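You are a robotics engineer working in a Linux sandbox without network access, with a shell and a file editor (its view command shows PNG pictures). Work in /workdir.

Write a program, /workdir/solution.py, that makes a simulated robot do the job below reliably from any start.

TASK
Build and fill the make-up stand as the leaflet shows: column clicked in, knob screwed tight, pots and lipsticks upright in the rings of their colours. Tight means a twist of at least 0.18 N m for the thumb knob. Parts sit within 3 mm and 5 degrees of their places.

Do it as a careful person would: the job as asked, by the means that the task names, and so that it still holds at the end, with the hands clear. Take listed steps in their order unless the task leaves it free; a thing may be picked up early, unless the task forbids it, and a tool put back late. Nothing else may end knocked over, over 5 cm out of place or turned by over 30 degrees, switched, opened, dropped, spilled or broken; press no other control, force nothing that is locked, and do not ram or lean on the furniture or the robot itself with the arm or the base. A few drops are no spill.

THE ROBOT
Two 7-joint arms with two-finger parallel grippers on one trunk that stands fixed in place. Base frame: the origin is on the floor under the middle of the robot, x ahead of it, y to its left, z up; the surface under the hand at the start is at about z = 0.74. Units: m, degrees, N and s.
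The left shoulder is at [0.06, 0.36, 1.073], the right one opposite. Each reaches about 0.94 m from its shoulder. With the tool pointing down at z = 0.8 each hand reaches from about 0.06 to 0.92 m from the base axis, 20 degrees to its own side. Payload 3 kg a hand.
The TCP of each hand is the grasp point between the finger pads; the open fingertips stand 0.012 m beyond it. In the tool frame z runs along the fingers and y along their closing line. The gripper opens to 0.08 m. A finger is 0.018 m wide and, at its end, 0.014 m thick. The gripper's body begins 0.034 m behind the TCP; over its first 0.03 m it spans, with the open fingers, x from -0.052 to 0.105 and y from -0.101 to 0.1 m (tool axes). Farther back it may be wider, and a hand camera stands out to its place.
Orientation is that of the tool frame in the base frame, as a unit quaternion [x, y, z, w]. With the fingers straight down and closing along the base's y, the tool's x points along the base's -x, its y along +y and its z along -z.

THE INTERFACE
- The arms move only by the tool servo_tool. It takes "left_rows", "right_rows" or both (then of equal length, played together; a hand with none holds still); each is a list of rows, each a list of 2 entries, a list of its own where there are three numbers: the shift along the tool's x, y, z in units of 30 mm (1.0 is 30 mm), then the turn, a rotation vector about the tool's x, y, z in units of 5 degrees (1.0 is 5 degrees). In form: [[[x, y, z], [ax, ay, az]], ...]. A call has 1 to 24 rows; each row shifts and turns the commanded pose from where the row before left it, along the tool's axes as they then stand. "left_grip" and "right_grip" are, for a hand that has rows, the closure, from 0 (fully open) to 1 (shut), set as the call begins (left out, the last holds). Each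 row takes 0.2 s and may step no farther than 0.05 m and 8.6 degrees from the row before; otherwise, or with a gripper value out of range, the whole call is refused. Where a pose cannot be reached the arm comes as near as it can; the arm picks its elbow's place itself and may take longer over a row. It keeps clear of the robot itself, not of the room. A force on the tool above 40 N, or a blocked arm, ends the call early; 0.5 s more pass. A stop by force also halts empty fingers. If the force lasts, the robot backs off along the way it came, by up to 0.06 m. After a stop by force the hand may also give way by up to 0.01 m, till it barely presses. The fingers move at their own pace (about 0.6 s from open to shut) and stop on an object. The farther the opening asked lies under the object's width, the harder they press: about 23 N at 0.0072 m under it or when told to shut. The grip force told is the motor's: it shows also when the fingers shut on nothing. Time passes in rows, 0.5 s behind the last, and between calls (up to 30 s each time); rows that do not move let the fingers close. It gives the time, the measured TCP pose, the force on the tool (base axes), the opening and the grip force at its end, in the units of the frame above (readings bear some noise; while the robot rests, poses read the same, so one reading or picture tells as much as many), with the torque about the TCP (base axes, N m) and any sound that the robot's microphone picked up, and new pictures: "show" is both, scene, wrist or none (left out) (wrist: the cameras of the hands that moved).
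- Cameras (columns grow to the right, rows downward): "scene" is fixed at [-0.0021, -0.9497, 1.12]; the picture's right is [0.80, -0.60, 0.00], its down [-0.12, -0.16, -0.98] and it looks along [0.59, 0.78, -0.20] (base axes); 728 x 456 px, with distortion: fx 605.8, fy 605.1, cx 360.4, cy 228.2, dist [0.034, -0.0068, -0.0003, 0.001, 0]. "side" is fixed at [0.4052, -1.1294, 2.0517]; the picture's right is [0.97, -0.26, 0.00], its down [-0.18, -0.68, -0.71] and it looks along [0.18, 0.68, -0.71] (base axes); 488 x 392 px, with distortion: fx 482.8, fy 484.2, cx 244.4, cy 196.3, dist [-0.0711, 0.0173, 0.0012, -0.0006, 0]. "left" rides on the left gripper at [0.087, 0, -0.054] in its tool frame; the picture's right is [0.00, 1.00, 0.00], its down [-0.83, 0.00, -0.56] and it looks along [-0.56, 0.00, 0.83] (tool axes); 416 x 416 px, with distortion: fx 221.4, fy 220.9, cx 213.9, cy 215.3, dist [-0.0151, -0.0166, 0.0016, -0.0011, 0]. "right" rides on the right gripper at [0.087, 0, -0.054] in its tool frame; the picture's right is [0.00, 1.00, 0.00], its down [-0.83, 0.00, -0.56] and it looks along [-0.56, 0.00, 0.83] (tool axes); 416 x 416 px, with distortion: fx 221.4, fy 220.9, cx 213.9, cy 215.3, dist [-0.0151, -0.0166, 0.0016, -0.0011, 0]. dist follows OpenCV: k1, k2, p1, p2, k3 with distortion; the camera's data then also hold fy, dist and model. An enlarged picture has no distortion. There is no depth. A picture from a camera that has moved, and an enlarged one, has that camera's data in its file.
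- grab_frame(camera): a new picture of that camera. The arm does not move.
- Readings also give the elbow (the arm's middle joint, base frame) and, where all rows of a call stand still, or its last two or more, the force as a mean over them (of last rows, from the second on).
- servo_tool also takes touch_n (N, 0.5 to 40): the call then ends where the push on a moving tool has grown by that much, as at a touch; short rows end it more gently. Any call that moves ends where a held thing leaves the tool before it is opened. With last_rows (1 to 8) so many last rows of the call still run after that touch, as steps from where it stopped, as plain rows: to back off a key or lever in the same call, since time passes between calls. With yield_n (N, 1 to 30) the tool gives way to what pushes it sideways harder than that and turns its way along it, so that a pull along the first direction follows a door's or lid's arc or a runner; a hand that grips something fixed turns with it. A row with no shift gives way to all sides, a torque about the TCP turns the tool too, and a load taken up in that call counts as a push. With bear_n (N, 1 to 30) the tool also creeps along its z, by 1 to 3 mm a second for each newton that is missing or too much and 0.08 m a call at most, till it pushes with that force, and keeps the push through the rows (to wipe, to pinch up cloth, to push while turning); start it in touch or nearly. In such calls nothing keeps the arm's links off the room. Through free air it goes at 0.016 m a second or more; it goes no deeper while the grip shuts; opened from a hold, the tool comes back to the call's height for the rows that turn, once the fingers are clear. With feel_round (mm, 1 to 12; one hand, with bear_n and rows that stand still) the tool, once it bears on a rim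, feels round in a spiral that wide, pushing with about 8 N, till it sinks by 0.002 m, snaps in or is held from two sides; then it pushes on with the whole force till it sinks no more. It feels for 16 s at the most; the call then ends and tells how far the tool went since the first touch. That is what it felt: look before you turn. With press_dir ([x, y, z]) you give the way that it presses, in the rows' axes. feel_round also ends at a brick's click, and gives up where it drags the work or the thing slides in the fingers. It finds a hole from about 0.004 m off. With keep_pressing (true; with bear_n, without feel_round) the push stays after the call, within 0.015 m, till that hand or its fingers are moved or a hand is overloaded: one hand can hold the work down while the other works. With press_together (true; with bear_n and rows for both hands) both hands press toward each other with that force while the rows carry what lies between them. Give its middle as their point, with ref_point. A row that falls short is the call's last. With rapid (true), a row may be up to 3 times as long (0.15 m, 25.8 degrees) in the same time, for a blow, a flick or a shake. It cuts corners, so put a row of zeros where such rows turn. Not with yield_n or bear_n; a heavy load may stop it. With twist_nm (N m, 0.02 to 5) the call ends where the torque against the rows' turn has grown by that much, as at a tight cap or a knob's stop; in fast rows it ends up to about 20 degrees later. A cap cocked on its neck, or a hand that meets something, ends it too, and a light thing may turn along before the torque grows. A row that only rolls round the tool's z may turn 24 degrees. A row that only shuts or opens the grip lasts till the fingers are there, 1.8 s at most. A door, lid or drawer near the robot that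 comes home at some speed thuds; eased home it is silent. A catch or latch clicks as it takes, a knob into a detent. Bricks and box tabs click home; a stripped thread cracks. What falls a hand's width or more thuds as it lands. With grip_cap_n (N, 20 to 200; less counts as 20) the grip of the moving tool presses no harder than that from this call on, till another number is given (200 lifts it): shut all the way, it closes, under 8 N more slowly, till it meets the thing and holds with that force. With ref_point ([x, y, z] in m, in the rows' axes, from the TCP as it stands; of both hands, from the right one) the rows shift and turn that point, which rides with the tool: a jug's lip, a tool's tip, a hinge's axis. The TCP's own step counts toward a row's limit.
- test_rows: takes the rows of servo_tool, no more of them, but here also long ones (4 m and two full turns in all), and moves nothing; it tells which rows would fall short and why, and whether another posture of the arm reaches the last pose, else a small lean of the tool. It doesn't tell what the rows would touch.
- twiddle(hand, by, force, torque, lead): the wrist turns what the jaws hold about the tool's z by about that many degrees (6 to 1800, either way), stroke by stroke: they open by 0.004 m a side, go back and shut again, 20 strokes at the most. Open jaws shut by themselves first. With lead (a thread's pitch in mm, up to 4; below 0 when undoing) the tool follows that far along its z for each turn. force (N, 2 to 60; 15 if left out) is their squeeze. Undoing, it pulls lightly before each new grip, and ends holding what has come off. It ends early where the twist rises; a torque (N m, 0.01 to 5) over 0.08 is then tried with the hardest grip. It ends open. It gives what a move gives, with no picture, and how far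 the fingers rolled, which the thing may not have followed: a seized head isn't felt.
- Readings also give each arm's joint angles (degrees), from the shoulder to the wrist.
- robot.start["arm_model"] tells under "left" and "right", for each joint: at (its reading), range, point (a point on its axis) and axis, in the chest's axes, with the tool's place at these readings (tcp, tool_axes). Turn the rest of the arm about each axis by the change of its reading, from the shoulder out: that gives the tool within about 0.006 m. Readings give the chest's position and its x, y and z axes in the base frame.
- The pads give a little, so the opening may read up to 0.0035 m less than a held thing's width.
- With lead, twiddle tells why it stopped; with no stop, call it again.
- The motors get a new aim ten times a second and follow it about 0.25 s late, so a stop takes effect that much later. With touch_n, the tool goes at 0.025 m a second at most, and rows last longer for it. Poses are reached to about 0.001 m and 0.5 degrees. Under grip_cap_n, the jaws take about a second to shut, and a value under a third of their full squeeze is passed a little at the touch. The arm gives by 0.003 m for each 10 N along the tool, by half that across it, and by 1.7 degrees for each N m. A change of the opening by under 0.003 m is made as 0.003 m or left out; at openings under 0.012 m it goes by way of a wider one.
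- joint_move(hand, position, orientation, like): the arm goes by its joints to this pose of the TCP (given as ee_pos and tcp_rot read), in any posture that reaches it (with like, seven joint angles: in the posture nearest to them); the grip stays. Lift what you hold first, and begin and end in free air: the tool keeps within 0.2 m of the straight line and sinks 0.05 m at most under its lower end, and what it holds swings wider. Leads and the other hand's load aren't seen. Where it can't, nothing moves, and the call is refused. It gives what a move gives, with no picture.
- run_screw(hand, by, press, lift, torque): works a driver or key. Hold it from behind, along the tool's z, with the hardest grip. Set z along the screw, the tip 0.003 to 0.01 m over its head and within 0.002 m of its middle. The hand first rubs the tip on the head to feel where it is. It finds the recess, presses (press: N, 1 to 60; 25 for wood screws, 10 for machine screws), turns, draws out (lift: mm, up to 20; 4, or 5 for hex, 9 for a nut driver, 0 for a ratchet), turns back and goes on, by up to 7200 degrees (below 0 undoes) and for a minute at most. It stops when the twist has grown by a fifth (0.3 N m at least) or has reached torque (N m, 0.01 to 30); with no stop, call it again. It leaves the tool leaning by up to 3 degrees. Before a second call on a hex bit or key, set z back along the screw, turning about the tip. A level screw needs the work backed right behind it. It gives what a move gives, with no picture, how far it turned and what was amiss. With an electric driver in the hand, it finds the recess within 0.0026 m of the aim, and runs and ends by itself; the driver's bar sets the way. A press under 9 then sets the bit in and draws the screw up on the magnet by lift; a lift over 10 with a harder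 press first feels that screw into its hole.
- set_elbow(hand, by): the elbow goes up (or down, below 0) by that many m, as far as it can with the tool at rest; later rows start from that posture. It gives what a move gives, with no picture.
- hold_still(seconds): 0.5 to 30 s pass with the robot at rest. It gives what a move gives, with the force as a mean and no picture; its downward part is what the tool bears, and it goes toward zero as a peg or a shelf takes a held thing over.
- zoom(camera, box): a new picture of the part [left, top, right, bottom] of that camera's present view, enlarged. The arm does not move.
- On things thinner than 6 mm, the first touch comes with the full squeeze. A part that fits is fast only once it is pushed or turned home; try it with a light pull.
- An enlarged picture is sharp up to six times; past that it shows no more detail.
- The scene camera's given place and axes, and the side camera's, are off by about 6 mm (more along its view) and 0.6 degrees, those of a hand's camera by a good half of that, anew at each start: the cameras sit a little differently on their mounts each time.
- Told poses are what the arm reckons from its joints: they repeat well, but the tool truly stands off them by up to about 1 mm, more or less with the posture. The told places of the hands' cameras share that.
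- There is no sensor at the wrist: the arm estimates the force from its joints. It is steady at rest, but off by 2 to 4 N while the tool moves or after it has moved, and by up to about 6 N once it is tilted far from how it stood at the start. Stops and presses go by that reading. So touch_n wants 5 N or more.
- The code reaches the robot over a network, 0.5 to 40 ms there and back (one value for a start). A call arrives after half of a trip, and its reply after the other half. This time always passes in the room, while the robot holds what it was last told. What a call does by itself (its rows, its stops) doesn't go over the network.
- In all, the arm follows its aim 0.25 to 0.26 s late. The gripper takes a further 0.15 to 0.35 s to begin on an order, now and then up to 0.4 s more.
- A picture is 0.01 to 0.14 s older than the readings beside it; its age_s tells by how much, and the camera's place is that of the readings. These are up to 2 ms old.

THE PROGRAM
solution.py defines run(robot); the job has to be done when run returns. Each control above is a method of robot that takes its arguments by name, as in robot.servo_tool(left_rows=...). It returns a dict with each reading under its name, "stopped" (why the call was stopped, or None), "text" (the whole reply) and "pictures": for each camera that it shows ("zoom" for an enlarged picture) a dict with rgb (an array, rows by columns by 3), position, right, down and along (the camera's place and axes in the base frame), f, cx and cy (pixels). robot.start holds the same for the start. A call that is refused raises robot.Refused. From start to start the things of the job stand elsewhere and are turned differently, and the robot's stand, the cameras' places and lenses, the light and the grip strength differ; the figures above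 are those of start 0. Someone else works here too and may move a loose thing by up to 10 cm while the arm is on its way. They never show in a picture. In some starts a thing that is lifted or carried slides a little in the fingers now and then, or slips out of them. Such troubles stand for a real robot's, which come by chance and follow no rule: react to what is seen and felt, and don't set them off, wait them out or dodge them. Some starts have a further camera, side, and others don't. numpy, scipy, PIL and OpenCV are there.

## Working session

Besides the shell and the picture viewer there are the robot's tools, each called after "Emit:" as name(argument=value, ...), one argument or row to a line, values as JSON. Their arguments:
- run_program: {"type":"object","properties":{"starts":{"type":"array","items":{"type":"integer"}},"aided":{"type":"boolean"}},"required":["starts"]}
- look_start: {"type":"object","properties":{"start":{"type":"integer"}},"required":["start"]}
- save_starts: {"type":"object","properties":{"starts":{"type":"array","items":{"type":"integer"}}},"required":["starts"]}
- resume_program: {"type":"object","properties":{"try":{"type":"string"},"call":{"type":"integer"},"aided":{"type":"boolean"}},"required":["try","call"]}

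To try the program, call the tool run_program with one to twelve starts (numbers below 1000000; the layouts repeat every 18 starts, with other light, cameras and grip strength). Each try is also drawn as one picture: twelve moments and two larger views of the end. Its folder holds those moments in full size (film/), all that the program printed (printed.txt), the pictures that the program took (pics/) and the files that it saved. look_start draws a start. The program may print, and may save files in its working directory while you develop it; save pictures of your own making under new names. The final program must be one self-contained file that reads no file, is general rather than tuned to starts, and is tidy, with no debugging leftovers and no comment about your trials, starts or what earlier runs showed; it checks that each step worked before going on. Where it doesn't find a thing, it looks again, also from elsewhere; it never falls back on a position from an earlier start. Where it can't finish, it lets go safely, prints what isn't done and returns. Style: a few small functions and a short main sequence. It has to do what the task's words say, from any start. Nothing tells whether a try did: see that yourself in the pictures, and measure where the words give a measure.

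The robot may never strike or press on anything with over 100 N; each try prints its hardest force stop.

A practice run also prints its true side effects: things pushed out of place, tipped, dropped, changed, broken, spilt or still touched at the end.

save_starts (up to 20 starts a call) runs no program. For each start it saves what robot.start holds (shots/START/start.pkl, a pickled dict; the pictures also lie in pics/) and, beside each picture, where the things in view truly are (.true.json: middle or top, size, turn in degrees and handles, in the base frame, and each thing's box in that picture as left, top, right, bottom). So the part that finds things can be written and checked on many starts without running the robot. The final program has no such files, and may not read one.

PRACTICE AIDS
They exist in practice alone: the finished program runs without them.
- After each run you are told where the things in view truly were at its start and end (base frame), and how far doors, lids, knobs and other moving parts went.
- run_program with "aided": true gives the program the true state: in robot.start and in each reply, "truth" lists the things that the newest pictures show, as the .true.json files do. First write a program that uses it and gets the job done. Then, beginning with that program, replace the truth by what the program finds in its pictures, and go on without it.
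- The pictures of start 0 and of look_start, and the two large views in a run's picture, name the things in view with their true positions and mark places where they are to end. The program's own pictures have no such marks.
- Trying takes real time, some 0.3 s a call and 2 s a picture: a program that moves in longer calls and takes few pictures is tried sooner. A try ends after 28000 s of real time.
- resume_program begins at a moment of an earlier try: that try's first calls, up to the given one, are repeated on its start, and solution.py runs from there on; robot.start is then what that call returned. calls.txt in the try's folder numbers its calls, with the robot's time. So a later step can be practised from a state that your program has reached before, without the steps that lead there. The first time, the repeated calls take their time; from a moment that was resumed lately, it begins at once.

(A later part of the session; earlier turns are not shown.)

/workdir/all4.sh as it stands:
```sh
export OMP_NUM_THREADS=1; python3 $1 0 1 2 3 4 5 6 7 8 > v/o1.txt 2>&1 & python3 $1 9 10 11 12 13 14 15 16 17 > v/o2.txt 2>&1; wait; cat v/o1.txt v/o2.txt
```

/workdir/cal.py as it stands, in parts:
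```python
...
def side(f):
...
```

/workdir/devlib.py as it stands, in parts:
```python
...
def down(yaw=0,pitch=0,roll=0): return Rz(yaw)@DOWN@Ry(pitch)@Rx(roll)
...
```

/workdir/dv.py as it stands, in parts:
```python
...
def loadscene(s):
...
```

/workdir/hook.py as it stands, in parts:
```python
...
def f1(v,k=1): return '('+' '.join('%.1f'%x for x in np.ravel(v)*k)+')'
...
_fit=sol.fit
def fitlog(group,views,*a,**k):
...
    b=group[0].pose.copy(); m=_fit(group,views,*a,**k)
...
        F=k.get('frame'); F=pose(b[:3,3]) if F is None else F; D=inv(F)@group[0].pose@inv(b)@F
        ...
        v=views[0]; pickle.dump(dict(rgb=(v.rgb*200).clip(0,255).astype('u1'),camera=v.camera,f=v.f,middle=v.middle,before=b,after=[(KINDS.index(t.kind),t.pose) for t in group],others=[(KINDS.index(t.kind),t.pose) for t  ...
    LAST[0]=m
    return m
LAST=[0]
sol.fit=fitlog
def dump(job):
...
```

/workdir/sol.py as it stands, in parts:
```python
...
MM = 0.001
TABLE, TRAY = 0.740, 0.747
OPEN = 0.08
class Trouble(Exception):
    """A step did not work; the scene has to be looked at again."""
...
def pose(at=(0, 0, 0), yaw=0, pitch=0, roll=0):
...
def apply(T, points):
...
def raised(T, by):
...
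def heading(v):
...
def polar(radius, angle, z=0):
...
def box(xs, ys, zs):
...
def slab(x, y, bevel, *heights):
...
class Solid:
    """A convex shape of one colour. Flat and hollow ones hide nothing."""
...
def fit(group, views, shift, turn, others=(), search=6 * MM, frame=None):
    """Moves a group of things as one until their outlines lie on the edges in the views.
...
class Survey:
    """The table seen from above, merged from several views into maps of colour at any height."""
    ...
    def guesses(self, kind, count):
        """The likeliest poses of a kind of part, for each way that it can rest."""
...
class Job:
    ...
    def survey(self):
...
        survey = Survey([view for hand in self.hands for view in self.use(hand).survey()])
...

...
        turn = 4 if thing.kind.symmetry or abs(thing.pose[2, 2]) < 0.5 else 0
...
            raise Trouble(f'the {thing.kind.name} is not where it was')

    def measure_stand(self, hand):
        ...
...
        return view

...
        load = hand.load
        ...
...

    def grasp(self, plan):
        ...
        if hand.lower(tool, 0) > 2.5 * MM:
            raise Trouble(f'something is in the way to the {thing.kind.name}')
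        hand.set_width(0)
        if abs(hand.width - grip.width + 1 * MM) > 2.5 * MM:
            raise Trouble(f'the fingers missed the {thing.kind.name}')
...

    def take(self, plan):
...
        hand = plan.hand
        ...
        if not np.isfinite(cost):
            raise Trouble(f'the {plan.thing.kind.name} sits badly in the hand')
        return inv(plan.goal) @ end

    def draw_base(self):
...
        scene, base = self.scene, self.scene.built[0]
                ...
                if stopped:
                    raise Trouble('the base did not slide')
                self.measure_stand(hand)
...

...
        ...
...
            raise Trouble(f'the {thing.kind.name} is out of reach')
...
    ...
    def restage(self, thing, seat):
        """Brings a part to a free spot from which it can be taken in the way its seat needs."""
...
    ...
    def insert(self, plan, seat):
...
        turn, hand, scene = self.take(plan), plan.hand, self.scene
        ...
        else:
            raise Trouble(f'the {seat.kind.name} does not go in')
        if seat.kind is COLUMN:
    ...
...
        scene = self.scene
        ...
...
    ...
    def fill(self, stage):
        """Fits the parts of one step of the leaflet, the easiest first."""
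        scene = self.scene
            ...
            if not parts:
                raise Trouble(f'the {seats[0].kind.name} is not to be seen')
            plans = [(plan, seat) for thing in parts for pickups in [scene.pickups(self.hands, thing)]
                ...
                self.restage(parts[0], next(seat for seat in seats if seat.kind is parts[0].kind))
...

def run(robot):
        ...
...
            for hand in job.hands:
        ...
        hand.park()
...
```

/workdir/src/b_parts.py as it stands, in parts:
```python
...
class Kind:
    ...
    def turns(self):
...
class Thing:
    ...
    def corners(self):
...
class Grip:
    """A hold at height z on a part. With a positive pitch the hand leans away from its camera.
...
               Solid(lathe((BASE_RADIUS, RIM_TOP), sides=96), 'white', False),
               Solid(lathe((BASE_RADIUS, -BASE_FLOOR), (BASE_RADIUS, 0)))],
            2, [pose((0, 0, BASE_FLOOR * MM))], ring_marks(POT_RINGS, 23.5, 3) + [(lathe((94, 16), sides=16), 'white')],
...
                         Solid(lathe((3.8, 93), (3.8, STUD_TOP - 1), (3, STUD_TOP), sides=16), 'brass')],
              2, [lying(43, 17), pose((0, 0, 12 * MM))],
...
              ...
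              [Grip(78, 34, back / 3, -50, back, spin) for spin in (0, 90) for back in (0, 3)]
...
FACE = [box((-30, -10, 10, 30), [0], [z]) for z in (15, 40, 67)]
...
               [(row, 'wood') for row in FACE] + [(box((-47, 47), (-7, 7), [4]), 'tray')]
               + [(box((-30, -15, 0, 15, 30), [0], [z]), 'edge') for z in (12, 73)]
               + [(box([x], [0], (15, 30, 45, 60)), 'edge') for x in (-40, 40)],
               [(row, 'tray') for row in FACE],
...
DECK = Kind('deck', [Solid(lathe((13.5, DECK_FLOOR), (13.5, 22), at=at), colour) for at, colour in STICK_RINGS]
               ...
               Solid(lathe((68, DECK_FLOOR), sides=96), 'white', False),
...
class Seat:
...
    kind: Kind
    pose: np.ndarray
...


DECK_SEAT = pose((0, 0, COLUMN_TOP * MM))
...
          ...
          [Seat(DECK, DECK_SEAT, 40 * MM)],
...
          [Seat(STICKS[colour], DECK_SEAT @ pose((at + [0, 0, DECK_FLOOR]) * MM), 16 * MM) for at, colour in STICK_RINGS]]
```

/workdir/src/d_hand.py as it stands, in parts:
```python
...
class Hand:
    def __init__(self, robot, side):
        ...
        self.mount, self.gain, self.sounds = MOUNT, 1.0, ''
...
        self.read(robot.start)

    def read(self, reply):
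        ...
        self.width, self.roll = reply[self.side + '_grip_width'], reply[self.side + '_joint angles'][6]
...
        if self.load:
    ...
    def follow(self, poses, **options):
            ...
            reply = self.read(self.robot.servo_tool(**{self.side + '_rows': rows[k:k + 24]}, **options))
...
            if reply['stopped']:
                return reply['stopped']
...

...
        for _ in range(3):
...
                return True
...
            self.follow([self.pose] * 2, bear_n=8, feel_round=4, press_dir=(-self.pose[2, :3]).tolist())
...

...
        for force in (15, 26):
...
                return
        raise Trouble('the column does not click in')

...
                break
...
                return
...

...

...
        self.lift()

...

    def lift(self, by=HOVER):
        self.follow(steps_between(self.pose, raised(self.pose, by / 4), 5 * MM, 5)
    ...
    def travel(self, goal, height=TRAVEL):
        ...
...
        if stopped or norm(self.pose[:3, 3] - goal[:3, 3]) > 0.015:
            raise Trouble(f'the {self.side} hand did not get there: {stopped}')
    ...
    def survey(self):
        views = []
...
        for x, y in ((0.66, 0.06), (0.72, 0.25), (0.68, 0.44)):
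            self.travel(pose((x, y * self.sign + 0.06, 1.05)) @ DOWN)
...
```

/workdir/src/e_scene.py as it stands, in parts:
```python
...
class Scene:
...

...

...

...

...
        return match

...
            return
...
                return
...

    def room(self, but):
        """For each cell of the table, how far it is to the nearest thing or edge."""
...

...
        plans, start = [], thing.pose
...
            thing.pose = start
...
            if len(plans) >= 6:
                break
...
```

Emit:
resume_program(
  try="014_start23",
  call=303,
)

```text
start 23: the program ran to its end; ended at 664 s after 33 calls; force stops 0; side effects: none; picture: runs/015_start23/film.png
truly, at the start (base frame, m): stand base middle [0.71, 0.037, 0.759], turned -48.0 degrees; pink balm pot middle [0.816, -0.195, 0.765], turned -20.0 degrees; green balm pot middle [0.904, -0.259, 0.758], turned -1.0 degrees; pink balm pot middle [0.819, -0.342, 0.765], turned -146.0 degrees; green balm pot middle [0.578, -0.249, 0.758], turned 153.0 degrees; bamboo divider middle [0.662, 0.437, 0.782], turned 0.0 degrees; bamboo divider middle [0.662, 0.379, 0.782], turned 0.0 degrees; bamboo divider middle [0.662, 0.321, 0.782], turned 0.0 degrees; bamboo divider middle [0.662, 0.263, 0.782], turned 0.0 degrees; upper deck middle [0.798, 0.398, 0.762], turned -90.0 degrees; red-cased lipstick middle [0.645, -0.227, 0.783], turned -41.0 degrees; purple-cased lipstick middle [0.66, -0.297, 0.783], turned 10.0 degrees; orange-cased lipstick middle [0.815, -0.286, 0.783], turned -27.0 degrees; red-cased lipstick middle [0.765, -0.264, 0.783], turned 145.0 degrees; purple-cased lipstick middle [0.627, -0.365, 0.783], turned 139.0 degrees; orange-cased lipstick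 middle [0.76, -0.306, 0.783], turned 69.0 degrees
truly, at the end (base frame, m): stand base middle [0.646, -0.002, 0.759], turned -51.0 degrees; pink balm pot middle [0.702, -0.009, 0.776], turned -86.0 degrees; green balm pot middle [0.64, -0.06, 0.776], turned 112.0 degrees; pink balm pot middle [0.589, 0.004, 0.776], turned 74.0 degrees; green balm pot middle [0.652, 0.054, 0.776], turned -139.0 degrees; bamboo divider middle [0.613, 0.038, 0.793], turned 128.0 degrees; bamboo divider middle [0.606, -0.035, 0.793], turned -142.0 degrees; bamboo divider middle [0.687, 0.03, 0.793], turned 38.0 degrees; bamboo divider middle [0.679, -0.043, 0.793], turned -52.0 degrees; upper deck middle [0.646, -0.002, 0.858], turned -51.0 degrees; red-cased lipstick middle [0.645, -0.227, 0.783], turned -41.0 degrees; purple-cased lipstick middle [0.66, -0.297, 0.783], turned 10.0 degrees; orange-cased lipstick middle [0.815, -0.286, 0.783], turned -27.0 degrees; red-cased lipstick middle [0.765, -0.264, 0.783], turned 145.0 degrees; purple-cased lipstick middle [0.627, -0.365, 0.783], turned 139.0 degrees; orange-cased lipstick middle [0.76, -0.306, 0.783], turned 69.0 degrees
open (-0.11, -1.1) (-0.11, -1.1) -50.7
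shut (-0.1, -1.2) 0.0287 -50.7
free 4.0 0.31 (0.26, -1.1) -50.7
free 2.1 0.44 (0.34, -0.3) -50.7
free 0.1 0.47 (0.38, -0.4) -51.0
free -2.1 0.38 (0.3, 0.1) -50.9
press (0.17, 20.6)
pressed -5.3 0.15 19.0 -51.0 []
pressed -7.9 0.16 19.4 -51.0 []
pressed -11.0 0.29 18.4 -51.0 []
pressed -13.8 0.54 21.3 -51.0 []
pressed -16.7 0.54 22.2 -51.0 []
pressed -19.7 0.55 18.7 -51.1 []
open (-0.05, -1.3)
```

```bash
cd /workdir && python3 - <<'E'
p='src/b_parts.py'; s=open(p).read()
s=s.replace("[Solid(slab(40, 2, 0, 0, 70), 'wood')], 2","[Solid(slab(40, 2, 0, 0, 70), 'wood'), Solid(slab(40, 2, 0, 70), 'wood', False)], 2")
s=s.replace("""Grip(z, 34, abs(skew) / 10 + abs(z - 43) / 20, pitch, 4, spin, skew=skew, rough=True) for z in (10, 43, 76)
""","""Grip(z, 34, abs(skew) / 10 + abs(z - 43) / 20 + back / 8, pitch, back, spin, skew=skew, rough=True)
                 for z in (10, 43, 76) for back in (4, 12)
""")
open(p,'w').write(s)
p='src/d_hand.py'; s=open(p).read()
s=s.replace("self.force = np.array(reply[self.side + '_force'])","self.force, self.twist = np.array(reply[self.side + '_force']), reply[self.side + '_wrist_torque'][2]")
s=s.replace("        self.load, self.hold = None, None          # what the hand holds, and the tool's pose in it\n","        self.load = self.hold = self.origin = None  # what it holds, the tool's pose in that, where that stood\n")
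open(p,'w').write(s)
E
cat > src/f_job.py <<'E'
# ---------------------------------------------------------------- the job

SEEN = 0.3                                         # the least share of an outline that counts as seen


class Job:
    def __init__(self, robot):
        self.robot, self.scene = robot, Scene()
        self.hands = [Hand(robot, 'left'), Hand(robot, 'right')]
        self.open = [seat for stage in STAGES for seat in stage]
        for hand in self.hands:
            hand.calibrate()

    def use(self, hand):
        for other in self.hands:
            if other is not hand:
                other.park()
        return hand

    def survey(self):
        """Looks over the whole table and finds the stand and all that is not built in yet."""
        survey = Survey([view for hand in self.hands for view in self.use(hand).survey()])
        scene = self.scene
        scene.loose, scene.table = [], survey.table
        for kind in (*TRAYS, LEAFLET):
            scene.find(survey, kind, 1)
        scene.find_stand(survey)
        for kind in (DECK, COLUMN, KNOB, DIVIDER, *POTS.values(), *STICKS.values()):
            scene.find(survey, kind, sum(seat.kind is kind for seat in self.open))

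    def measure(self, hand, thing):
        """Measures a resting thing from where the hand is."""
        turn = 4 if thing.kind.symmetry or abs(thing.pose[2, 2]) < 0.5 else 0
        if fit([thing], [hand.look(thing.corners())], (4, 4, 1), (0, 0, turn), self.scene.things()) < SEEN:
            raise Trouble(f'the {thing.kind.name} is not where it was')

    def measure_stand(self, hand):
        view = hand.look(np.vstack([t.corners() for t in self.scene.marks()]))
        if self.scene.fit_stand([view]) < SEEN:
            raise Trouble('the stand is not where it was')
        return view

    def measure_load(self, hand, turns=(0,)):
        """Measures how the held part sits between the fingers, allowing for a slip."""
        load = hand.load
        hand.check_load()
        view, trials = hand.look(load.corners()), []
        for yaw, (slip, penalty) in product(turns, ((2, 0), (8, 0.04))):
            trial = Thing(load.kind, load.pose @ pose(yaw=yaw))
            match = fit([trial], [view], (slip, 0.3, slip), (0.5, slip, 0.5), self.scene.things(load), 2 * slip * MM, hand.pose)
            trials.append((match - penalty, trial.pose))
        match, T = max(trials, key=lambda trial: trial[0])
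        if match < SEEN:
            raise Trouble(f'the {load.kind.name} has slipped in the fingers')
        load.pose, hand.hold = T, inv(T) @ hand.pose

    def grasp(self, plan):
        hand, thing, grip = self.use(plan.hand), plan.thing, plan.grip
        turn = inv(thing.pose) @ plan.start
        hand.set_width(grip.opening)
        hand.travel(raised(plan.start @ grip.approach, HOVER))
        self.measure(hand, thing)
        tool = thing.pose @ turn @ grip.approach
        hand.move(raised(tool, HOVER * 0.75))
        if hand.lower(tool, 0) > 2.5 * MM:
            raise Trouble(f'something is in the way to the {thing.kind.name}')
        hand.set_width(0)
        if abs(hand.width - grip.width + 1 * MM) > 2.5 * MM:
            raise Trouble(f'the fingers missed the {thing.kind.name}')
        hand.load, hand.hold, hand.origin, hand.held_width = thing, grip.hold, hand.pose, hand.width

    def take(self, plan):
        """Picks a part up. Returns the turn, among its like poses, in which it can be put at its goal."""
        hand = plan.hand
        self.grasp(plan)
        hand.lift()
        self.measure_load(hand, (0, 90) if plan.thing.kind is COLUMN and not plan.grip.rough else (0,))
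        cost, end = self.scene.landing(plan, hand.hold)
        if not np.isfinite(cost):
            raise Trouble(f'the {plan.thing.kind.name} sits badly in the hand')
        return inv(plan.goal) @ end

    def draw_base(self):
        """Slides the empty base by its rim to where both hands can work on it."""
        scene, base = self.scene, self.scene.built[0]
        spots = Survey.GRID[scene.room(base) > BASE_RADIUS * MM + 0.012]
        if len(scene.built) > 1 or not len(spots):
            return
        far = np.max([norm(spots - hand.shoulder[:2], axis=1) for hand in self.hands], axis=0)
        yaw = heading(base.pose[:3, 0])
        goal = pose((*spots[far.argmin()], base.pose[2, 3]), yaw + np.clip(yaw % 90, 25, 65) - yaw % 90)
        cloud = scene.cloud(base)
        for plan in scene.pickups(self.hands, base) if norm(goal - base.pose) > 0.05 else []:
            hand, turn = plan.hand, inv(base.pose) @ plan.start
            if best_place(hand, (goal @ turn)[None], plan.grip.hold, plan.grip.opening, cloud)[0] < 6:
                self.grasp(plan)
                hand.hold = inv(base.pose) @ hand.pose
                stopped = hand.move(goal @ hand.hold, 6 * MM)
                hand.release()
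                if stopped:
                    raise Trouble('the base did not slide')
                self.measure_stand(hand)
                return

    def nudge(self, thing):
        """Draws one end of a lying part nearer, with the shut fingertips pressed on its top."""
        ends = apply(thing.pose, box([0], [0], (14, thing.kind.solids[0].corners[:, 2].max() / MM - 14)))
        hand, end = min(product(self.hands, ends), key=lambda pair: norm(pair[0].shoulder - pair[1]))
        bearing = heading(hand.shoulder - end)
        tool = pose((*end[:2], thing.corners()[:, 2].max() + 15 * MM), bearing) @ pose(pitch=220)
        if abs(thing.pose[2, 2]) > 0.5 or not np.isfinite(hand.strain(tool)):
            raise Trouble(f'the {thing.kind.name} is out of reach')
        self.use(hand).set_width(0)
        hand.travel(raised(tool, 0.05))
        before = thing.pose
        self.measure(hand, thing)
        hand.lower(pose(thing.pose[:3, 3] - before[:3, 3]) @ tool, 6 * MM, 9)
        hand.move(pose(polar(0.03, bearing, -1 * MM)) @ hand.pose, 3 * MM)
        hand.lift()
        hand.set_width(OPEN)
        self.survey()

    def restage(self, thing, seat):
        """Brings a part to a free spot from which it can be taken in the way its seat needs."""
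        plan = self.scene.staging(self.hands, thing, self.scene.place(seat))
        if not plan:
            return self.nudge(thing)
        hand = plan.hand
        turn = self.take(plan)
        hand.travel(raised(plan.goal @ turn @ hand.hold, 0.03))
        self.measure_load(hand)
        hand.lower(plan.goal @ turn @ hand.hold)
        hand.release()
        thing.pose = plan.goal @ turn

    def insert(self, plan, seat):
        """Takes a part and puts it in its seat, steering by the hand's camera and by touch."""
        turn, hand, scene = self.take(plan), plan.hand, self.scene

        def tool(height=0.0):
            return raised(scene.place(seat) @ turn, height) @ hand.hold

        for attempt in range(3):
            past = pose((-0.08 if seat.kind is DECK else 0, 0, 0))
            (hand.settle if attempt else hand.travel)(tool(seat.depth + 0.03) @ past)
            self.measure_stand(hand)
            hand.settle(tool(seat.depth + 8 * MM))
            self.measure_load(hand)
            if seat.kind is not DECK:
                self.measure_stand(hand)
            hand.settle(tool(seat.depth + 2 * MM))
            if hand.sink(tool(seat.play - 2 * MM)):
                break
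            self.measure_load(hand)
            if hand.pose[2, 3] < tool(seat.play)[2, 3]:
                break
            hand.lift(tool(seat.depth + 0.03)[2, 3] - hand.pose[2, 3])
        else:
            raise Trouble(f'the {seat.kind.name} does not go in')
        if seat.kind is COLUMN:
            hand.click()
        if seat.kind is KNOB:
            hand.screw(tool()[2, 3])
        hand.release()
        self.confirm(hand, plan.thing, seat)

    def confirm(self, hand, thing, seat):
        """Checks from above that a part sits in its seat, and counts it as built in."""
        scene = self.scene
        thing.pose = scene.place(seat)
        view = self.measure_stand(hand)
        thing.pose = scene.place(seat)
        match = fit([thing], [view], 2, 1, scene.things(), 5 * MM)
        if match < SEEN or norm(thing.pose[:3, 3] - scene.place(seat)[:3, 3]) > 4 * MM:
            raise Trouble(f'the {seat.kind.name} is not in its seat')
        thing.pose = scene.place(seat)
        scene.loose.remove(thing)
        scene.built.append(thing)
        self.open.remove(seat)

    def fill(self, stage):
        """Fits the parts of one step of the leaflet, the easiest first."""
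        scene = self.scene
        for _ in range(3 * len(stage) + 3):
            seats = [seat for seat in stage if seat in self.open]
            if not seats:
                return
            parts = [t for t in scene.loose if any(t.kind is seat.kind for seat in seats)]
            if not parts:
                raise Trouble(f'the {seats[0].kind.name} is not to be seen')
            plans = [(plan, seat) for thing in parts for pickups in [scene.pickups(self.hands, thing)]
                     for seat in seats if seat.kind is thing.kind
                     if (plan := scene.complete(pickups, scene.place(seat)))]
            if plans:
                self.insert(*min(plans, key=lambda pair: pair[0].cost))
            else:
                self.restage(parts[0], next(seat for seat in seats if seat.kind is parts[0].kind))
        raise Trouble(f'the {seats[0].kind.name} cannot be taken as its seat needs')


def run(robot):
    job = Job(robot)
    for _ in range(4):
        try:
            job.survey()
            job.draw_base()
            for stage in STAGES:
                job.fill(stage)
            break
        except Trouble as trouble:
            print(f'Looking again: {trouble}.')
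            for hand in job.hands:
                hand.let_go()
    for hand in job.hands:
        hand.park()
    print('Not done: ' + ', '.join(seat.kind.name for seat in job.open) if job.open else 'The stand is built and filled.')
E
python3 - <<'E'
p='/workdir/src/d_hand.py'; s=open(p).read()
s=s.replace("        self.load = self.hold = self.origin = None  # what it holds, the tool's pose in that, where that stood\n","        self.load, self.hold = None, None          # what it holds, and the tool's pose in that\n        self.origin, self.held_width = None, 0     # the tool's pose and opening when it took hold\n")
a=s.index("    def feel("); b=s.index("    def lift(")
s=s[:a]+'''    def sink(self, goal):
        """Lowers the held part into a hole, feeling round where it catches. Returns whether it is down."""
        for _ in range(3):
            if self.lower(goal) < 2 * MM:
                return True
            self.check_load()
            self.follow([self.pose] * 2, bear_n=8, feel_round=4, press_dir=(-self.pose[2, :3]).tolist())
            goal = raised(self.pose, goal[2, 3] - self.pose[2, 3])
        return self.pose[2, 3] - goal[2, 3] < 2 * MM

    def click(self):
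        for force in (15, 26):
            self.lower(self.pose, 12 * MM, force)
            if 'snap' in self.sounds:
                return
        raise Trouble('the column does not click in')

    def screw(self, height):
        """Runs the held knob down its thread, to that height of the tool, and makes sure it is tight."""
        self.load = None
        for _ in range(5):
            if self.read(self.robot.twiddle(hand=self.side, by=1080, force=20, torque=0.25, lead=1.25))['stopped']:
                break
        self.set_width(0)
        slack = self.twist
        for _ in range(20):
            self.follow([self.pose @ pose(yaw=2)] * 4)
            if self.twist - slack > 0.28 and self.pose[2, 3] < height + 2.5 * MM:
                return
        raise Trouble('the knob does not get tight')

    def check_load(self):
        if self.load and self.width < self.held_width - 2 * MM:
            name, self.load = self.load.kind.name, None
            raise Trouble(f'the {name} has slipped out of the fingers')

    def release(self):
        self.load = None
        self.set_width(self.width + 12 * MM)
        self.lift()

    def let_go(self):
        """Puts back what the hand still holds, and withdraws it upward."""
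        self.follow([self.pose])
        if self.load and self.width > self.held_width - 2 * MM:
            self.travel(raised(self.origin, 0.04))
            self.lower(self.origin)
        if self.pose[2, 3] < TRAVEL - 0.02:
            self.release()
        self.load = None

'''+s[b:]
s=s.replace("""            self.sounds += reply['text']
""","""            self.sounds += reply['text'] if self.load else ''
""")
s=s.replace("""        if stopped or norm(self.pose[:3, 3] - goal[:3, 3]) > 0.015:""","""        self.check_load()
        if stopped or norm(self.pose[:3, 3] - goal[:3, 3]) > 0.015:""")
s=s.replace("""        views = []
        for x, y in""","""        views = []
        self.set_width(OPEN)
        for x, y in""")
open(p,'w').write(s)

p='/workdir/src/b_parts.py'; s=open(p).read()
s=s.replace('''    """Where a part belongs, in the frame of the base, and how deep it goes in."""
    kind: Kind
    pose: np.ndarray
    depth: float
''','''    """Where a part belongs, in the frame of the base."""
    kind: Kind
    pose: np.ndarray
    depth: float                                   # how far above that it first meets the stand
    play: float = 2 * MM                           # how far above it may stop under a light push
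''')
s=s.replace("Seat(COLUMN, pose(), 10 * MM)","Seat(COLUMN, pose(), 10 * MM, 5 * MM)").replace("HUB_TOP * MM), 10 * MM)]","HUB_TOP * MM), 10 * MM, 9.5 * MM)]")
open(p,'w').write(s)

p='/workdir/src/e_scene.py'; s=open(p).read()
s=s.replace('''    def room(self''','''    def place(self, seat):
        return self.built[0].pose @ seat.pose

    def marks(self):
        """The parts by which the stand is measured."""
        return [t for t in self.built if t.kind is DECK] or [t for t in self.built if t.kind in (BASE, COLUMN)]

    def move_stand(self, change):
        for thing in self.built:
            thing.pose = change @ thing.pose

    def fit_stand(self, views, search=6 * MM):
        marks = [replace(t) for t in self.marks()]
        match = fit(marks, views, (4, 4, 1), (0, 0, 4), [t for t in self.things() if t not in self.marks()], search)
        self.move_stand(marks[0].pose @ inv(self.marks()[0].pose))
        return match

    def find_stand(self, survey):
        """Finds the stand where it was last seen, or else wherever the survey shows its base."""
        if self.built and self.fit_stand(survey.views, 12 * MM) > 0.5:
            return
        self.built = self.built or [Thing(BASE, pose())]
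        for _, T in survey.guesses(BASE, 3):
            like = min(raised(T, (TABLE - TRAY) / 2) @ np.array(BASE.turns()), key=lambda T: norm(T - self.built[0].pose))
            self.move_stand(like @ inv(self.built[0].pose))
            if self.fit_stand(survey.views, 10 * MM) > 0.4:
                return
        raise Trouble('the base is not to be seen')

    def room(self''')
s=s.rstrip('\n')+'''

    def staging(self, hands, thing, goal):
        """A plan that puts a thing down on the bare table, where it can be taken for the goal; or None."""
        pickups, rest = self.pickups(hands, thing, rough=True), thing.kind.rests[0]
        size = np.ptp(thing.corners(), axis=0).max() / 2
        room = self.room(thing)[::12, ::12]
        spots, room = Survey.GRID[::12, ::12][room > size + 0.015], room[room > size + 0.015]
        away = np.min([abs(norm(spots - hand.shoulder[:2], axis=1) - 0.62) for hand in hands], axis=0)
        order = np.argsort(away + 0.2 * norm(spots - thing.pose[:2, 3], axis=1) - np.minimum(room, 0.09))
        plans, start = [], thing.pose
        for spot, yaw in product(spots[order[:40]] if pickups else [], range(0, 360, 30) if abs(rest[2, 2]) < 0.5 else [0]):
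            thing.pose = there = pose((*spot, TABLE), yaw) @ rest
            onward = self.complete(self.pickups(hands, thing), goal)
            thing.pose = start
            for like in [there] + [there @ pose(yaw=90)] * (thing.kind is COLUMN) if onward else []:
                if plan := self.complete(pickups, like):
                    plans.append(replace(plan, cost=plan.cost + onward.cost))
            if len(plans) >= 6:
                break
        return min(plans, key=lambda plan: plan.cost, default=None)


'''
open(p,'w').write(s)
s=open('/workdir/hook.py').read()
s=s.replace("def fitlog(group,views,*a,**k):\n","def fitlog(group,views,*a,**k):\n    if len(a)>4: k['frame']=a[4]; a=a[:4]\n")
s=s.replace("if len(views)==1 and group[0].kind.name!='pads':","if len(views)==1 and group[0].kind.name!='pads' and not('frame' in k and a[3]>.01 and m<LAST[0]+.04):")
s=s.replace("    return m\nsol.fit","    LAST[0]=m\n    return m\nLAST=[0]\nsol.fit")
open('/workdir/hook.py','w').write(s)
E
cd /workdir; ./build.sh; cat > t9.py <<'E'
from t6 import *
H=[Hand(FakeRobot,'left'),Hand(FakeRobot,'right')]
def desc(p):
    if not p: return '-'
    T=p.start@p.grip.approach
    return '%s%.1f/t%.0f'%(p.hand.side[0],p.cost,np.degrees(np.arccos(min(1,-T[2,2]))))
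for s in map(int,sys.argv[1:]):
    t0=time.time(); sc=loadscene(s); out=[]
    base=[t for t in sc.loose if t.kind is BASE][0]; sc.loose.remove(base); sc.built=[base]
    spots=Survey.GRID[sc.room(base)>.1075]; far=np.max([norm(spots-h.shoulder[:2],axis=1) for h in H],axis=0); yaw=heading(base.pose[:3,0])
    base.pose=pose((*spots[far.argmin()],.758),yaw+np.clip(yaw%90,25,65)-yaw%90)
    for st in STAGES:
        o=[]; seats=list(st)
        while seats:
            L=[(p,seat) for t in sc.loose if any(t.kind is q.kind for q in seats) for P in [sc.pickups(H,t)] for seat in seats if seat.kind is t.kind for p in [sc.complete(P,sc.place(seat))] if p]
            if L: p,seat=min(L,key=lambda x:x[0].cost); t=p.thing; o.append(desc(p))
            else:
                seat=seats[0]; t=[t for t in sc.loose if t.kind is seat.kind][0]; p=sc.staging(H,t,sc.place(seat)); o.append('R'+desc(p)+(f1(p.goal[:2,3],100) if p else f1(t.pose[:2,3],1000)))
            seats.remove(seat); sc.loose.remove(t); t.pose=base.pose@seat.pose; sc.built.append(t)
        out.append(' '.join(x for x in o if 'R' in x) or max(o,key=lambda x:float(x[1:].split('/')[0])))
    print(s,'%.0fs'%(time.time()-t0),f1(base.pose[:2,3],100),' | '.join(out))
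E
sh all4.sh t9.py
```

```text
0 3s ( 64.6   1.8) l7.4/t50 | r6.5/t30 | l1.5/t0 | l0.0/t0 | l0.0/t0 | r2.1/t15
1 2s ( 64.6   2.0) R-(921.8 294.9) | R-(916.5 -125.2) | l0.8/t0 | l0.0/t0 | l0.0/t0 | l2.1/t15
2 4s ( 64.8   1.6) Rl7.2/t65( 66.5  19.1) | Rr11.4/t38( 67.6 -41.2) | l1.8/t0 | l1.1/t10 | l0.0/t0 | r2.1/t15
3 3s ( 64.6   1.6) R-(928.1 364.9) | Rr13.5/t38( 67.6 -41.2) | l1.1/t0 | l0.0/t0 | l0.0/t0 | r3.2/t30
4 3s ( 64.6   6.6) Rl12.4/t35( 74.8  16.9) | r9.5/t30 | l0.7/t0 | l0.0/t0 | l0.0/t0 | l2.1/t15
5 2s ( 64.6   0.0) l3.7/t40 | r3.6/t0 | l1.7/t0 | l0.0/t0 | l0.0/t0 | r2.1/t15
6 2s ( 64.8   0.0) Rl14.6/t25( 72.4  48.1) | r3.0/t30 | l1.6/t0 | l0.0/t0 | l0.0/t0 | r2.1/t15
7 3s ( 64.6   0.0) Rl12.5/t25( 68.9  14.3) | r3.8/t30 | l0.9/t0 | l0.0/t0 | l0.0/t0 | r2.1/t15
8 4s ( 64.8   0.0) R-(950.8 189.4) | r11.4/t30 | l0.9/t0 | l0.0/t0 | l0.0/t0 | r2.1/t15
9 4s ( 64.6   6.6) R-(925.3 460.0) | l4.4/t30 | l0.7/t0 | l0.0/t0 | l0.1/t0 | l2.1/t15
10 3s ( 64.6   0.0) Rl12.6/t35( 65.2  52.9) | Rr15.9/t38( 67.6 -46.0) | l1.5/t0 | l0.0/t0 | l0.0/t0 | r2.1/t15
11 4s ( 64.6   6.6) Rl5.7/t20( 69.5  26.0) | Rr12.8/t38( 67.6 -36.4) | l1.8/t0 | l1.1/t10 | l0.0/t0 | r2.1/t15
12 37s ( 64.6   0.0) R-(811.1 139.1) | Rr12.9/t38( 65.2 -53.2) | l0.9/t0 | l0.0/t0 | l0.0/t0 | r2.1/t15
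13 3s ( 64.6   1.4) Rl18.7/t35( 70.3  15.1) | Rr11.2/t45( 67.6 -41.2) | l1.5/t0 | l0.0/t0 | l0.0/t0 | r2.2/t30
14 3s ( 64.6  11.4) Rl6.9/t65( 68.9  28.7) | l8.1/t30 | l0.9/t0 | l1.1/t10 | l0.0/t0 | r5.5/t30
15 3s ( 64.8   1.6) Rl5.3/t35( 69.5  21.2) | Rr15.3/t38( 67.6 -41.2) | l1.5/t0 | l0.0/t0 | l0.0/t0 | r2.7/t30
16 14s ( 64.6   0.0) Rl19.1/t0( 83.3  18.6) | r3.8/t30 | l0.9/t0 | l0.0/t0 | l2.6/t0 | r2.2/t30
17 3s ( 64.8   1.4) Rl8.8/t25( 66.5  19.1) | Rr12.7/t38( 65.2  18.8) | l0.7/t0 | l0.0/t0 | l0.0/t0 | l2.1/t15
```

```bash
cd /workdir && wc -l src/*.py && cat build.sh && cat src/a_geometry.py src/b_parts.py
```

```text
   87 src/a_geometry.py
  155 src/b_parts.py
  209 src/c_vision.py
  240 src/d_hand.py
  190 src/e_scene.py
  216 src/f_job.py
 1097 total
#!/bin/sh
cd /workdir && cat src/*.py > sol.py
"""Builds and fills the make-up stand: column, pots, dividers, deck, knob, lipsticks.

Every part is a set of coloured convex solids. The same solids serve to find the part in
the hand cameras' pictures, to measure its pose by its outline, and to keep the hand clear.
Lengths are in metres, except in the part drawings, which are in millimetres.
"""
from dataclasses import dataclass, field, replace
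from functools import cache
from itertools import product

import cv2
import numpy as np
from numpy.linalg import inv, norm
from scipy.spatial import ConvexHull
from scipy.spatial.transform import Rotation

MM = 0.001
TABLE, TRAY = 0.740, 0.747
OPEN = 0.08


class Trouble(Exception):
    """A step did not work; the scene has to be looked at again."""


# ---------------------------------------------------------------- geometry

def pose(at=(0, 0, 0), yaw=0, pitch=0, roll=0):
    T = np.eye(4)
    T[:3, :3] = Rotation.from_euler('ZYX', [yaw, pitch, roll], degrees=True).as_matrix()
    T[:3, 3] = at
    return T


def apply(T, points):
    return points @ T[:3, :3].T + T[:3, 3]


def raised(T, by):
    return pose((0, 0, by)) @ T


def heading(v):
    return np.degrees(np.arctan2(v[..., 1], v[..., 0]))


def polar(radius, angle, z=0):
    return np.array([radius * np.cos(np.radians(angle)), radius * np.sin(np.radians(angle)), z])


def turn_of(T):
    return Rotation.from_matrix(T[:3, :3]).as_rotvec(degrees=True)


def box(xs, ys, zs):
    return np.array(list(product(xs, ys, zs))) * MM


def lathe(*profile, at=(0, 0, 0), sides=40):
    return np.array([polar(r, a * 360 / sides, z) + at for r, z in profile for a in range(sides)]) * MM


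def slab(x, y, bevel, *heights):
    return np.vstack([box((-x + dx, x - dx), (-y + dy, y - dy), heights)
                      for dx, dy in ((bevel, 0), (0, bevel))])


class Solid:
    """A convex shape of one colour. Flat and hollow ones hide nothing."""

    def __init__(self, corners, colour=None, hides=True):
        self.corners, self.colour, self.planes = corners, colour, None
        if hides:
            self.planes = np.unique(ConvexHull(corners).equations.round(6), axis=0)

    def depth_outside(self, points):
        return (points @ self.planes[:, :3].T + self.planes[:, 3]).max(-1)

    def blocks(self, eye, points):
        """Which of the lines of sight from the eye to the points pass through the solid."""
        start = self.planes[:, :3] @ eye + self.planes[:, 3] + 0.2 * MM
        slope = (points - eye) @ self.planes[:, :3].T + 1e-12
        enter = np.where(slope < 0, -start / slope, 0).max(1)
        leave = np.where(slope > 0, -start / slope, 1).min(1)
        return enter < np.minimum(leave, 0.995)


# ---------------------------------------------------------------- the parts

@dataclass(eq=False)
class Kind:
    name: str
    solids: list
    symmetry: int                                  # turns about z that look alike; 0 if round
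    rests: list = field(default_factory=list)      # poses in which it can stand or lie at z = 0
    core: list = field(default_factory=list)       # (points, colour): where it shows that colour
    halo: list = field(default_factory=list)       # (points, colour): where that colour has ended
    grips: list = field(default_factory=list)
    twins: list = field(default_factory=list)      # other poses with nearly the same outline

    def turns(self):
        count = self.symmetry or 24
        return [pose(yaw=360 * k / count) for k in range(count)]


@dataclass(eq=False)
class Thing:
    kind: Kind
    pose: np.ndarray

    def corners(self):
        return apply(self.pose, np.vstack([s.corners for s in self.kind.solids]))


class Grip:
    """A hold at height z on a part. With a positive pitch the hand leans away from its camera.

    back takes the part out to the fingertips. A skew grip squares the part up as it closes.
    A rough grip only serves to bring the part to a better place.
    """

    def __init__(self, z, width, cost, pitch=0, back=0, spin=0, x=0, y=0, skew=0, rough=False):
        self.hold, self.approach = (pose(yaw=spin) @ pose(np.array([x, y, z]) * MM, roll=turn) @ pose(pitch=180 + pitch)
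                                    @ pose((0, 0, -back * MM)) for turn in (0, skew))
        self.width, self.cost, self.rough = width * MM, cost, rough
        self.opening = min((width + 12 + 1.2 * abs(skew)) * MM, OPEN)


def can(name, colour, radius, height, solids, holds, lean):
    """A round part. holds: (depth under its top, back, cost). lean: the most pitch for fitting it."""
    halo = [np.array([polar(radius + 6, a + turn, z) for turn in (-25, 25) for z in (0, height)]) * MM
            for a in (0, 90, 180, 270)]
    core = lathe((radius - 3, 3), (radius - 3, height / 2), (radius - 3, height - 1), sides=6)
    grips = [Grip(height - depth, 2 * radius, cost + abs(pitch) / 15, pitch, back, rough=abs(pitch) > lean)
             for depth, back, cost in holds for pitch in (0, 15, -15, 30, -30, 38, 45, -45)]
    return Kind(name, solids, 0, [pose()], [(core, colour)], [(h, colour) for h in halo], grips)


def tray(x, y):
    def border(inset, z, count):
        along = np.linspace(-1, 1, count)
        return np.vstack([box(along * (x - inset - 8), (inset - y, y - inset), [z]),
                          box((inset - x, x - inset), along * (y - inset - 8), [z])])
    return Kind('tray', [Solid(border(0, 9, 24), 'tray', False), Solid(border(4, 13, 24), None, False)], 2, [pose()],
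                [(border(6, 7, 6), 'tray')], [(border(-6, 7, 6), 'tray')])


def ring_marks(rings, radius, z):
    return [(lathe((radius, z), at=at, sides=8), colour) for at, colour in rings]


def lying(half_length, height):
    return pose((-half_length * MM, 0, height * MM), pitch=90)


def flipped(height):
    return pose((0, 0, height * MM), roll=180)


BASE_RADIUS, BASE_FLOOR, RIM_TOP = 95.5, 18, 20
COLUMN_TOP, STUD_TOP, DECK_FLOOR, HUB_TOP = 86, 126, 6, 30
POT_RINGS = [(polar(57, 45 + 90 * k), ('pink', 'green')[k % 2]) for k in range(4)]
STICK_RINGS = [(polar(49, 60 * k), ('red', 'purple', 'orange')[k % 3]) for k in range(6)]

BASE = Kind('base', [Solid(lathe((24.85, 0), (24.85, 7.4), (24, 8.2), at=at), colour, False) for at, colour in POT_RINGS]
            + [Solid(box((-12.3, 12.3), (-7.2, 7.2), [0]), 'dark', False),
               Solid(lathe((BASE_RADIUS, RIM_TOP), sides=96), 'white', False),
               Solid(lathe((BASE_RADIUS, -BASE_FLOOR), (BASE_RADIUS, 0)))],
            2, [pose((0, 0, BASE_FLOOR * MM))], ring_marks(POT_RINGS, 23.5, 3) + [(lathe((94, 16), sides=16), 'white')],
            ring_marks(POT_RINGS, 34, 3) + [(lathe((110, RIM_TOP), sides=16), 'white')],
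            [Grip(22, 3, 0, spin=a + b, y=y) for a in (0, 90) for b in (20, 45, 70) for y in (-94, 94)])

COLUMN = Kind('column', [Solid(slab(17, 17, 2, 0, COLUMN_TOP), 'plastic'),
                         Solid(slab(12, 7, 0, -10, 0), 'plastic'),
                         Solid(slab(11, 6, 0, COLUMN_TOP, 93), 'plastic'),
                         Solid(lathe((3.8, 93), (3.8, STUD_TOP - 1), (3, STUD_TOP), sides=16), 'brass')],
              2, [lying(43, 17), pose((0, 0, 12 * MM))],
              [(box((-11, 11), (-11, 11), heights), 'plastic') for heights in ((6, 30), (56, 80))],
              [(apply(pose(yaw=a), box([23], (-17, 17), (10, 43, 76))), 'plastic') for a in (0, 90, 180, 270)]
              + [(box((-17, 17), (-17, 17), [z]), 'plastic') for z in (-12, 98)],
              [Grip(78, 34, back / 3, -50, back, spin) for spin in (0, 90) for back in (0, 3)]
              + [Grip(z, 34, abs(skew) / 10 + abs(z - 43) / 20 + back / 8, pitch, back, spin, skew=skew, rough=True)
                 for z in (10, 43, 76) for back in (4, 12)
                 for pitch in (-130, -110, -90, -65, 50, 65, 90, 110, 125, 135) for spin in (0, 90)
                 for skew in (0, -15, 15, -25, 25, -35, 35)],
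              [pose(yaw=a) for a in range(15, 180, 15)] + [flipped(COLUMN_TOP) @ pose(yaw=a) for a in (0, 90)])

FACE = [box((-30, -10, 10, 30), [0], [z]) for z in (15, 40, 67)]
DIVIDER = Kind('divider', [Solid(slab(40, 2, 0, 0, 70), 'wood'), Solid(slab(40, 2, 0, 70), 'wood', False)], 2, [pose()],
               [(row, 'wood') for row in FACE] + [(box((-47, 47), (-7, 7), [4]), 'tray')]
               + [(box((-30, -15, 0, 15, 30), [0], [z]), 'edge') for z in (12, 73)]
               + [(box([x], [0], (15, 30, 45, 60)), 'edge') for x in (-40, 40)],
               [(row, 'tray') for row in FACE],
               [Grip(63, 4, abs(x) / 10 + abs(pitch) / 15, pitch, x=x) for x in (0, 15, -15) for pitch in (0, 15, -15)])

DECK = Kind('deck', [Solid(lathe((13.5, DECK_FLOOR), (13.5, 22), at=at), colour) for at, colour in STICK_RINGS]
            + [Solid(lathe((68, 0), (68, DECK_FLOOR))), Solid(lathe((16, DECK_FLOOR), (16, HUB_TOP))),
               Solid(lathe((68, DECK_FLOOR), sides=96), 'white', False),
               Solid(lathe((16, HUB_TOP)), 'white', False), Solid(lathe((4.5, HUB_TOP)), 'dark', False)],
            2, [pose()], ring_marks(STICK_RINGS, 12, 20), ring_marks(STICK_RINGS, 22, 20),
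            [Grip(25, 32, abs(pitch) / 10, pitch, spin=spin) for spin in (0, 60, 120) for pitch in (0, 10, -10, 20)])

KNOB = can('knob', 'brass', 15, 34, [Solid(lathe((10.5, 0), (10.5, 16)), 'brass'),
                                     Solid(lathe((15.2, 16), (15.2, 31), (12, 34)), 'brass'),
                                     Solid(lathe((12, 34)), 'brass', False)], [(8, 0, 0)], 0)

POTS = {colour: can(colour + ' pot', colour, 21, 36, [Solid(lathe((20.2, 0), (21, 0.8), (21, 35.2), (20.2, 36)), colour)],
                    [(7, 0, 0), (6, 5, 1), (6, 9, 3)], 30) for colour in ('pink', 'green')}

STICKS = {colour: can(colour + ' lipstick', colour, 10, 72,
                      [Solid(lathe((9.2, 0), (10, 0.8), (10, 70.5), (8.5, 72)), colour)], [(12, 0, 0), (7, 3, 1)], 30)
          for colour in ('red', 'purple', 'orange')}


TRAYS = [tray(141, 130), tray(134.5, 118)]

BOARD = np.array([(100, -210, 165), (0, -210, 0), (0, 210, 0), (100, 210, 165)]) * MM
LEAFLET = Kind('leaflet', [Solid(BOARD[k:k + 2], 'white', False) for k in range(3)]
               + [Solid(np.vstack([BOARD, box([172], (-210, 210), (0, 283))]))], 1, [pose()],
               [(box([10], ys, [16]), 'white') for ys in ((-195, -150), (-50, 50), (150, 195))]
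               + [(box([-20], (-180, -60, 60, 180), [0]), 'wood')],
               [(box((0, 20), (-235, 235), [0]), 'white')])


@dataclass(eq=False)
class Seat:
    """Where a part belongs, in the frame of the base."""
    kind: Kind
    pose: np.ndarray
    depth: float                                   # how far above that it first meets the stand
    play: float = 2 * MM                           # how far above it may stop under a light push


DECK_SEAT = pose((0, 0, COLUMN_TOP * MM))
STAGES = [[Seat(COLUMN, pose(), 10 * MM, 5 * MM)],
          [Seat(POTS[colour], pose(at * MM), 8 * MM) for at, colour in POT_RINGS],
          [Seat(DIVIDER, pose(polar(52 * MM, a), a), COLUMN_TOP * MM) for a in (0, 90, 180, 270)],
          [Seat(DECK, DECK_SEAT, 40 * MM)],
          [Seat(KNOB, raised(DECK_SEAT, HUB_TOP * MM), 10 * MM, 9.5 * MM)],
          [Seat(STICKS[colour], DECK_SEAT @ pose((at + [0, 0, DECK_FLOOR]) * MM), 16 * MM) for at, colour in STICK_RINGS]]
```

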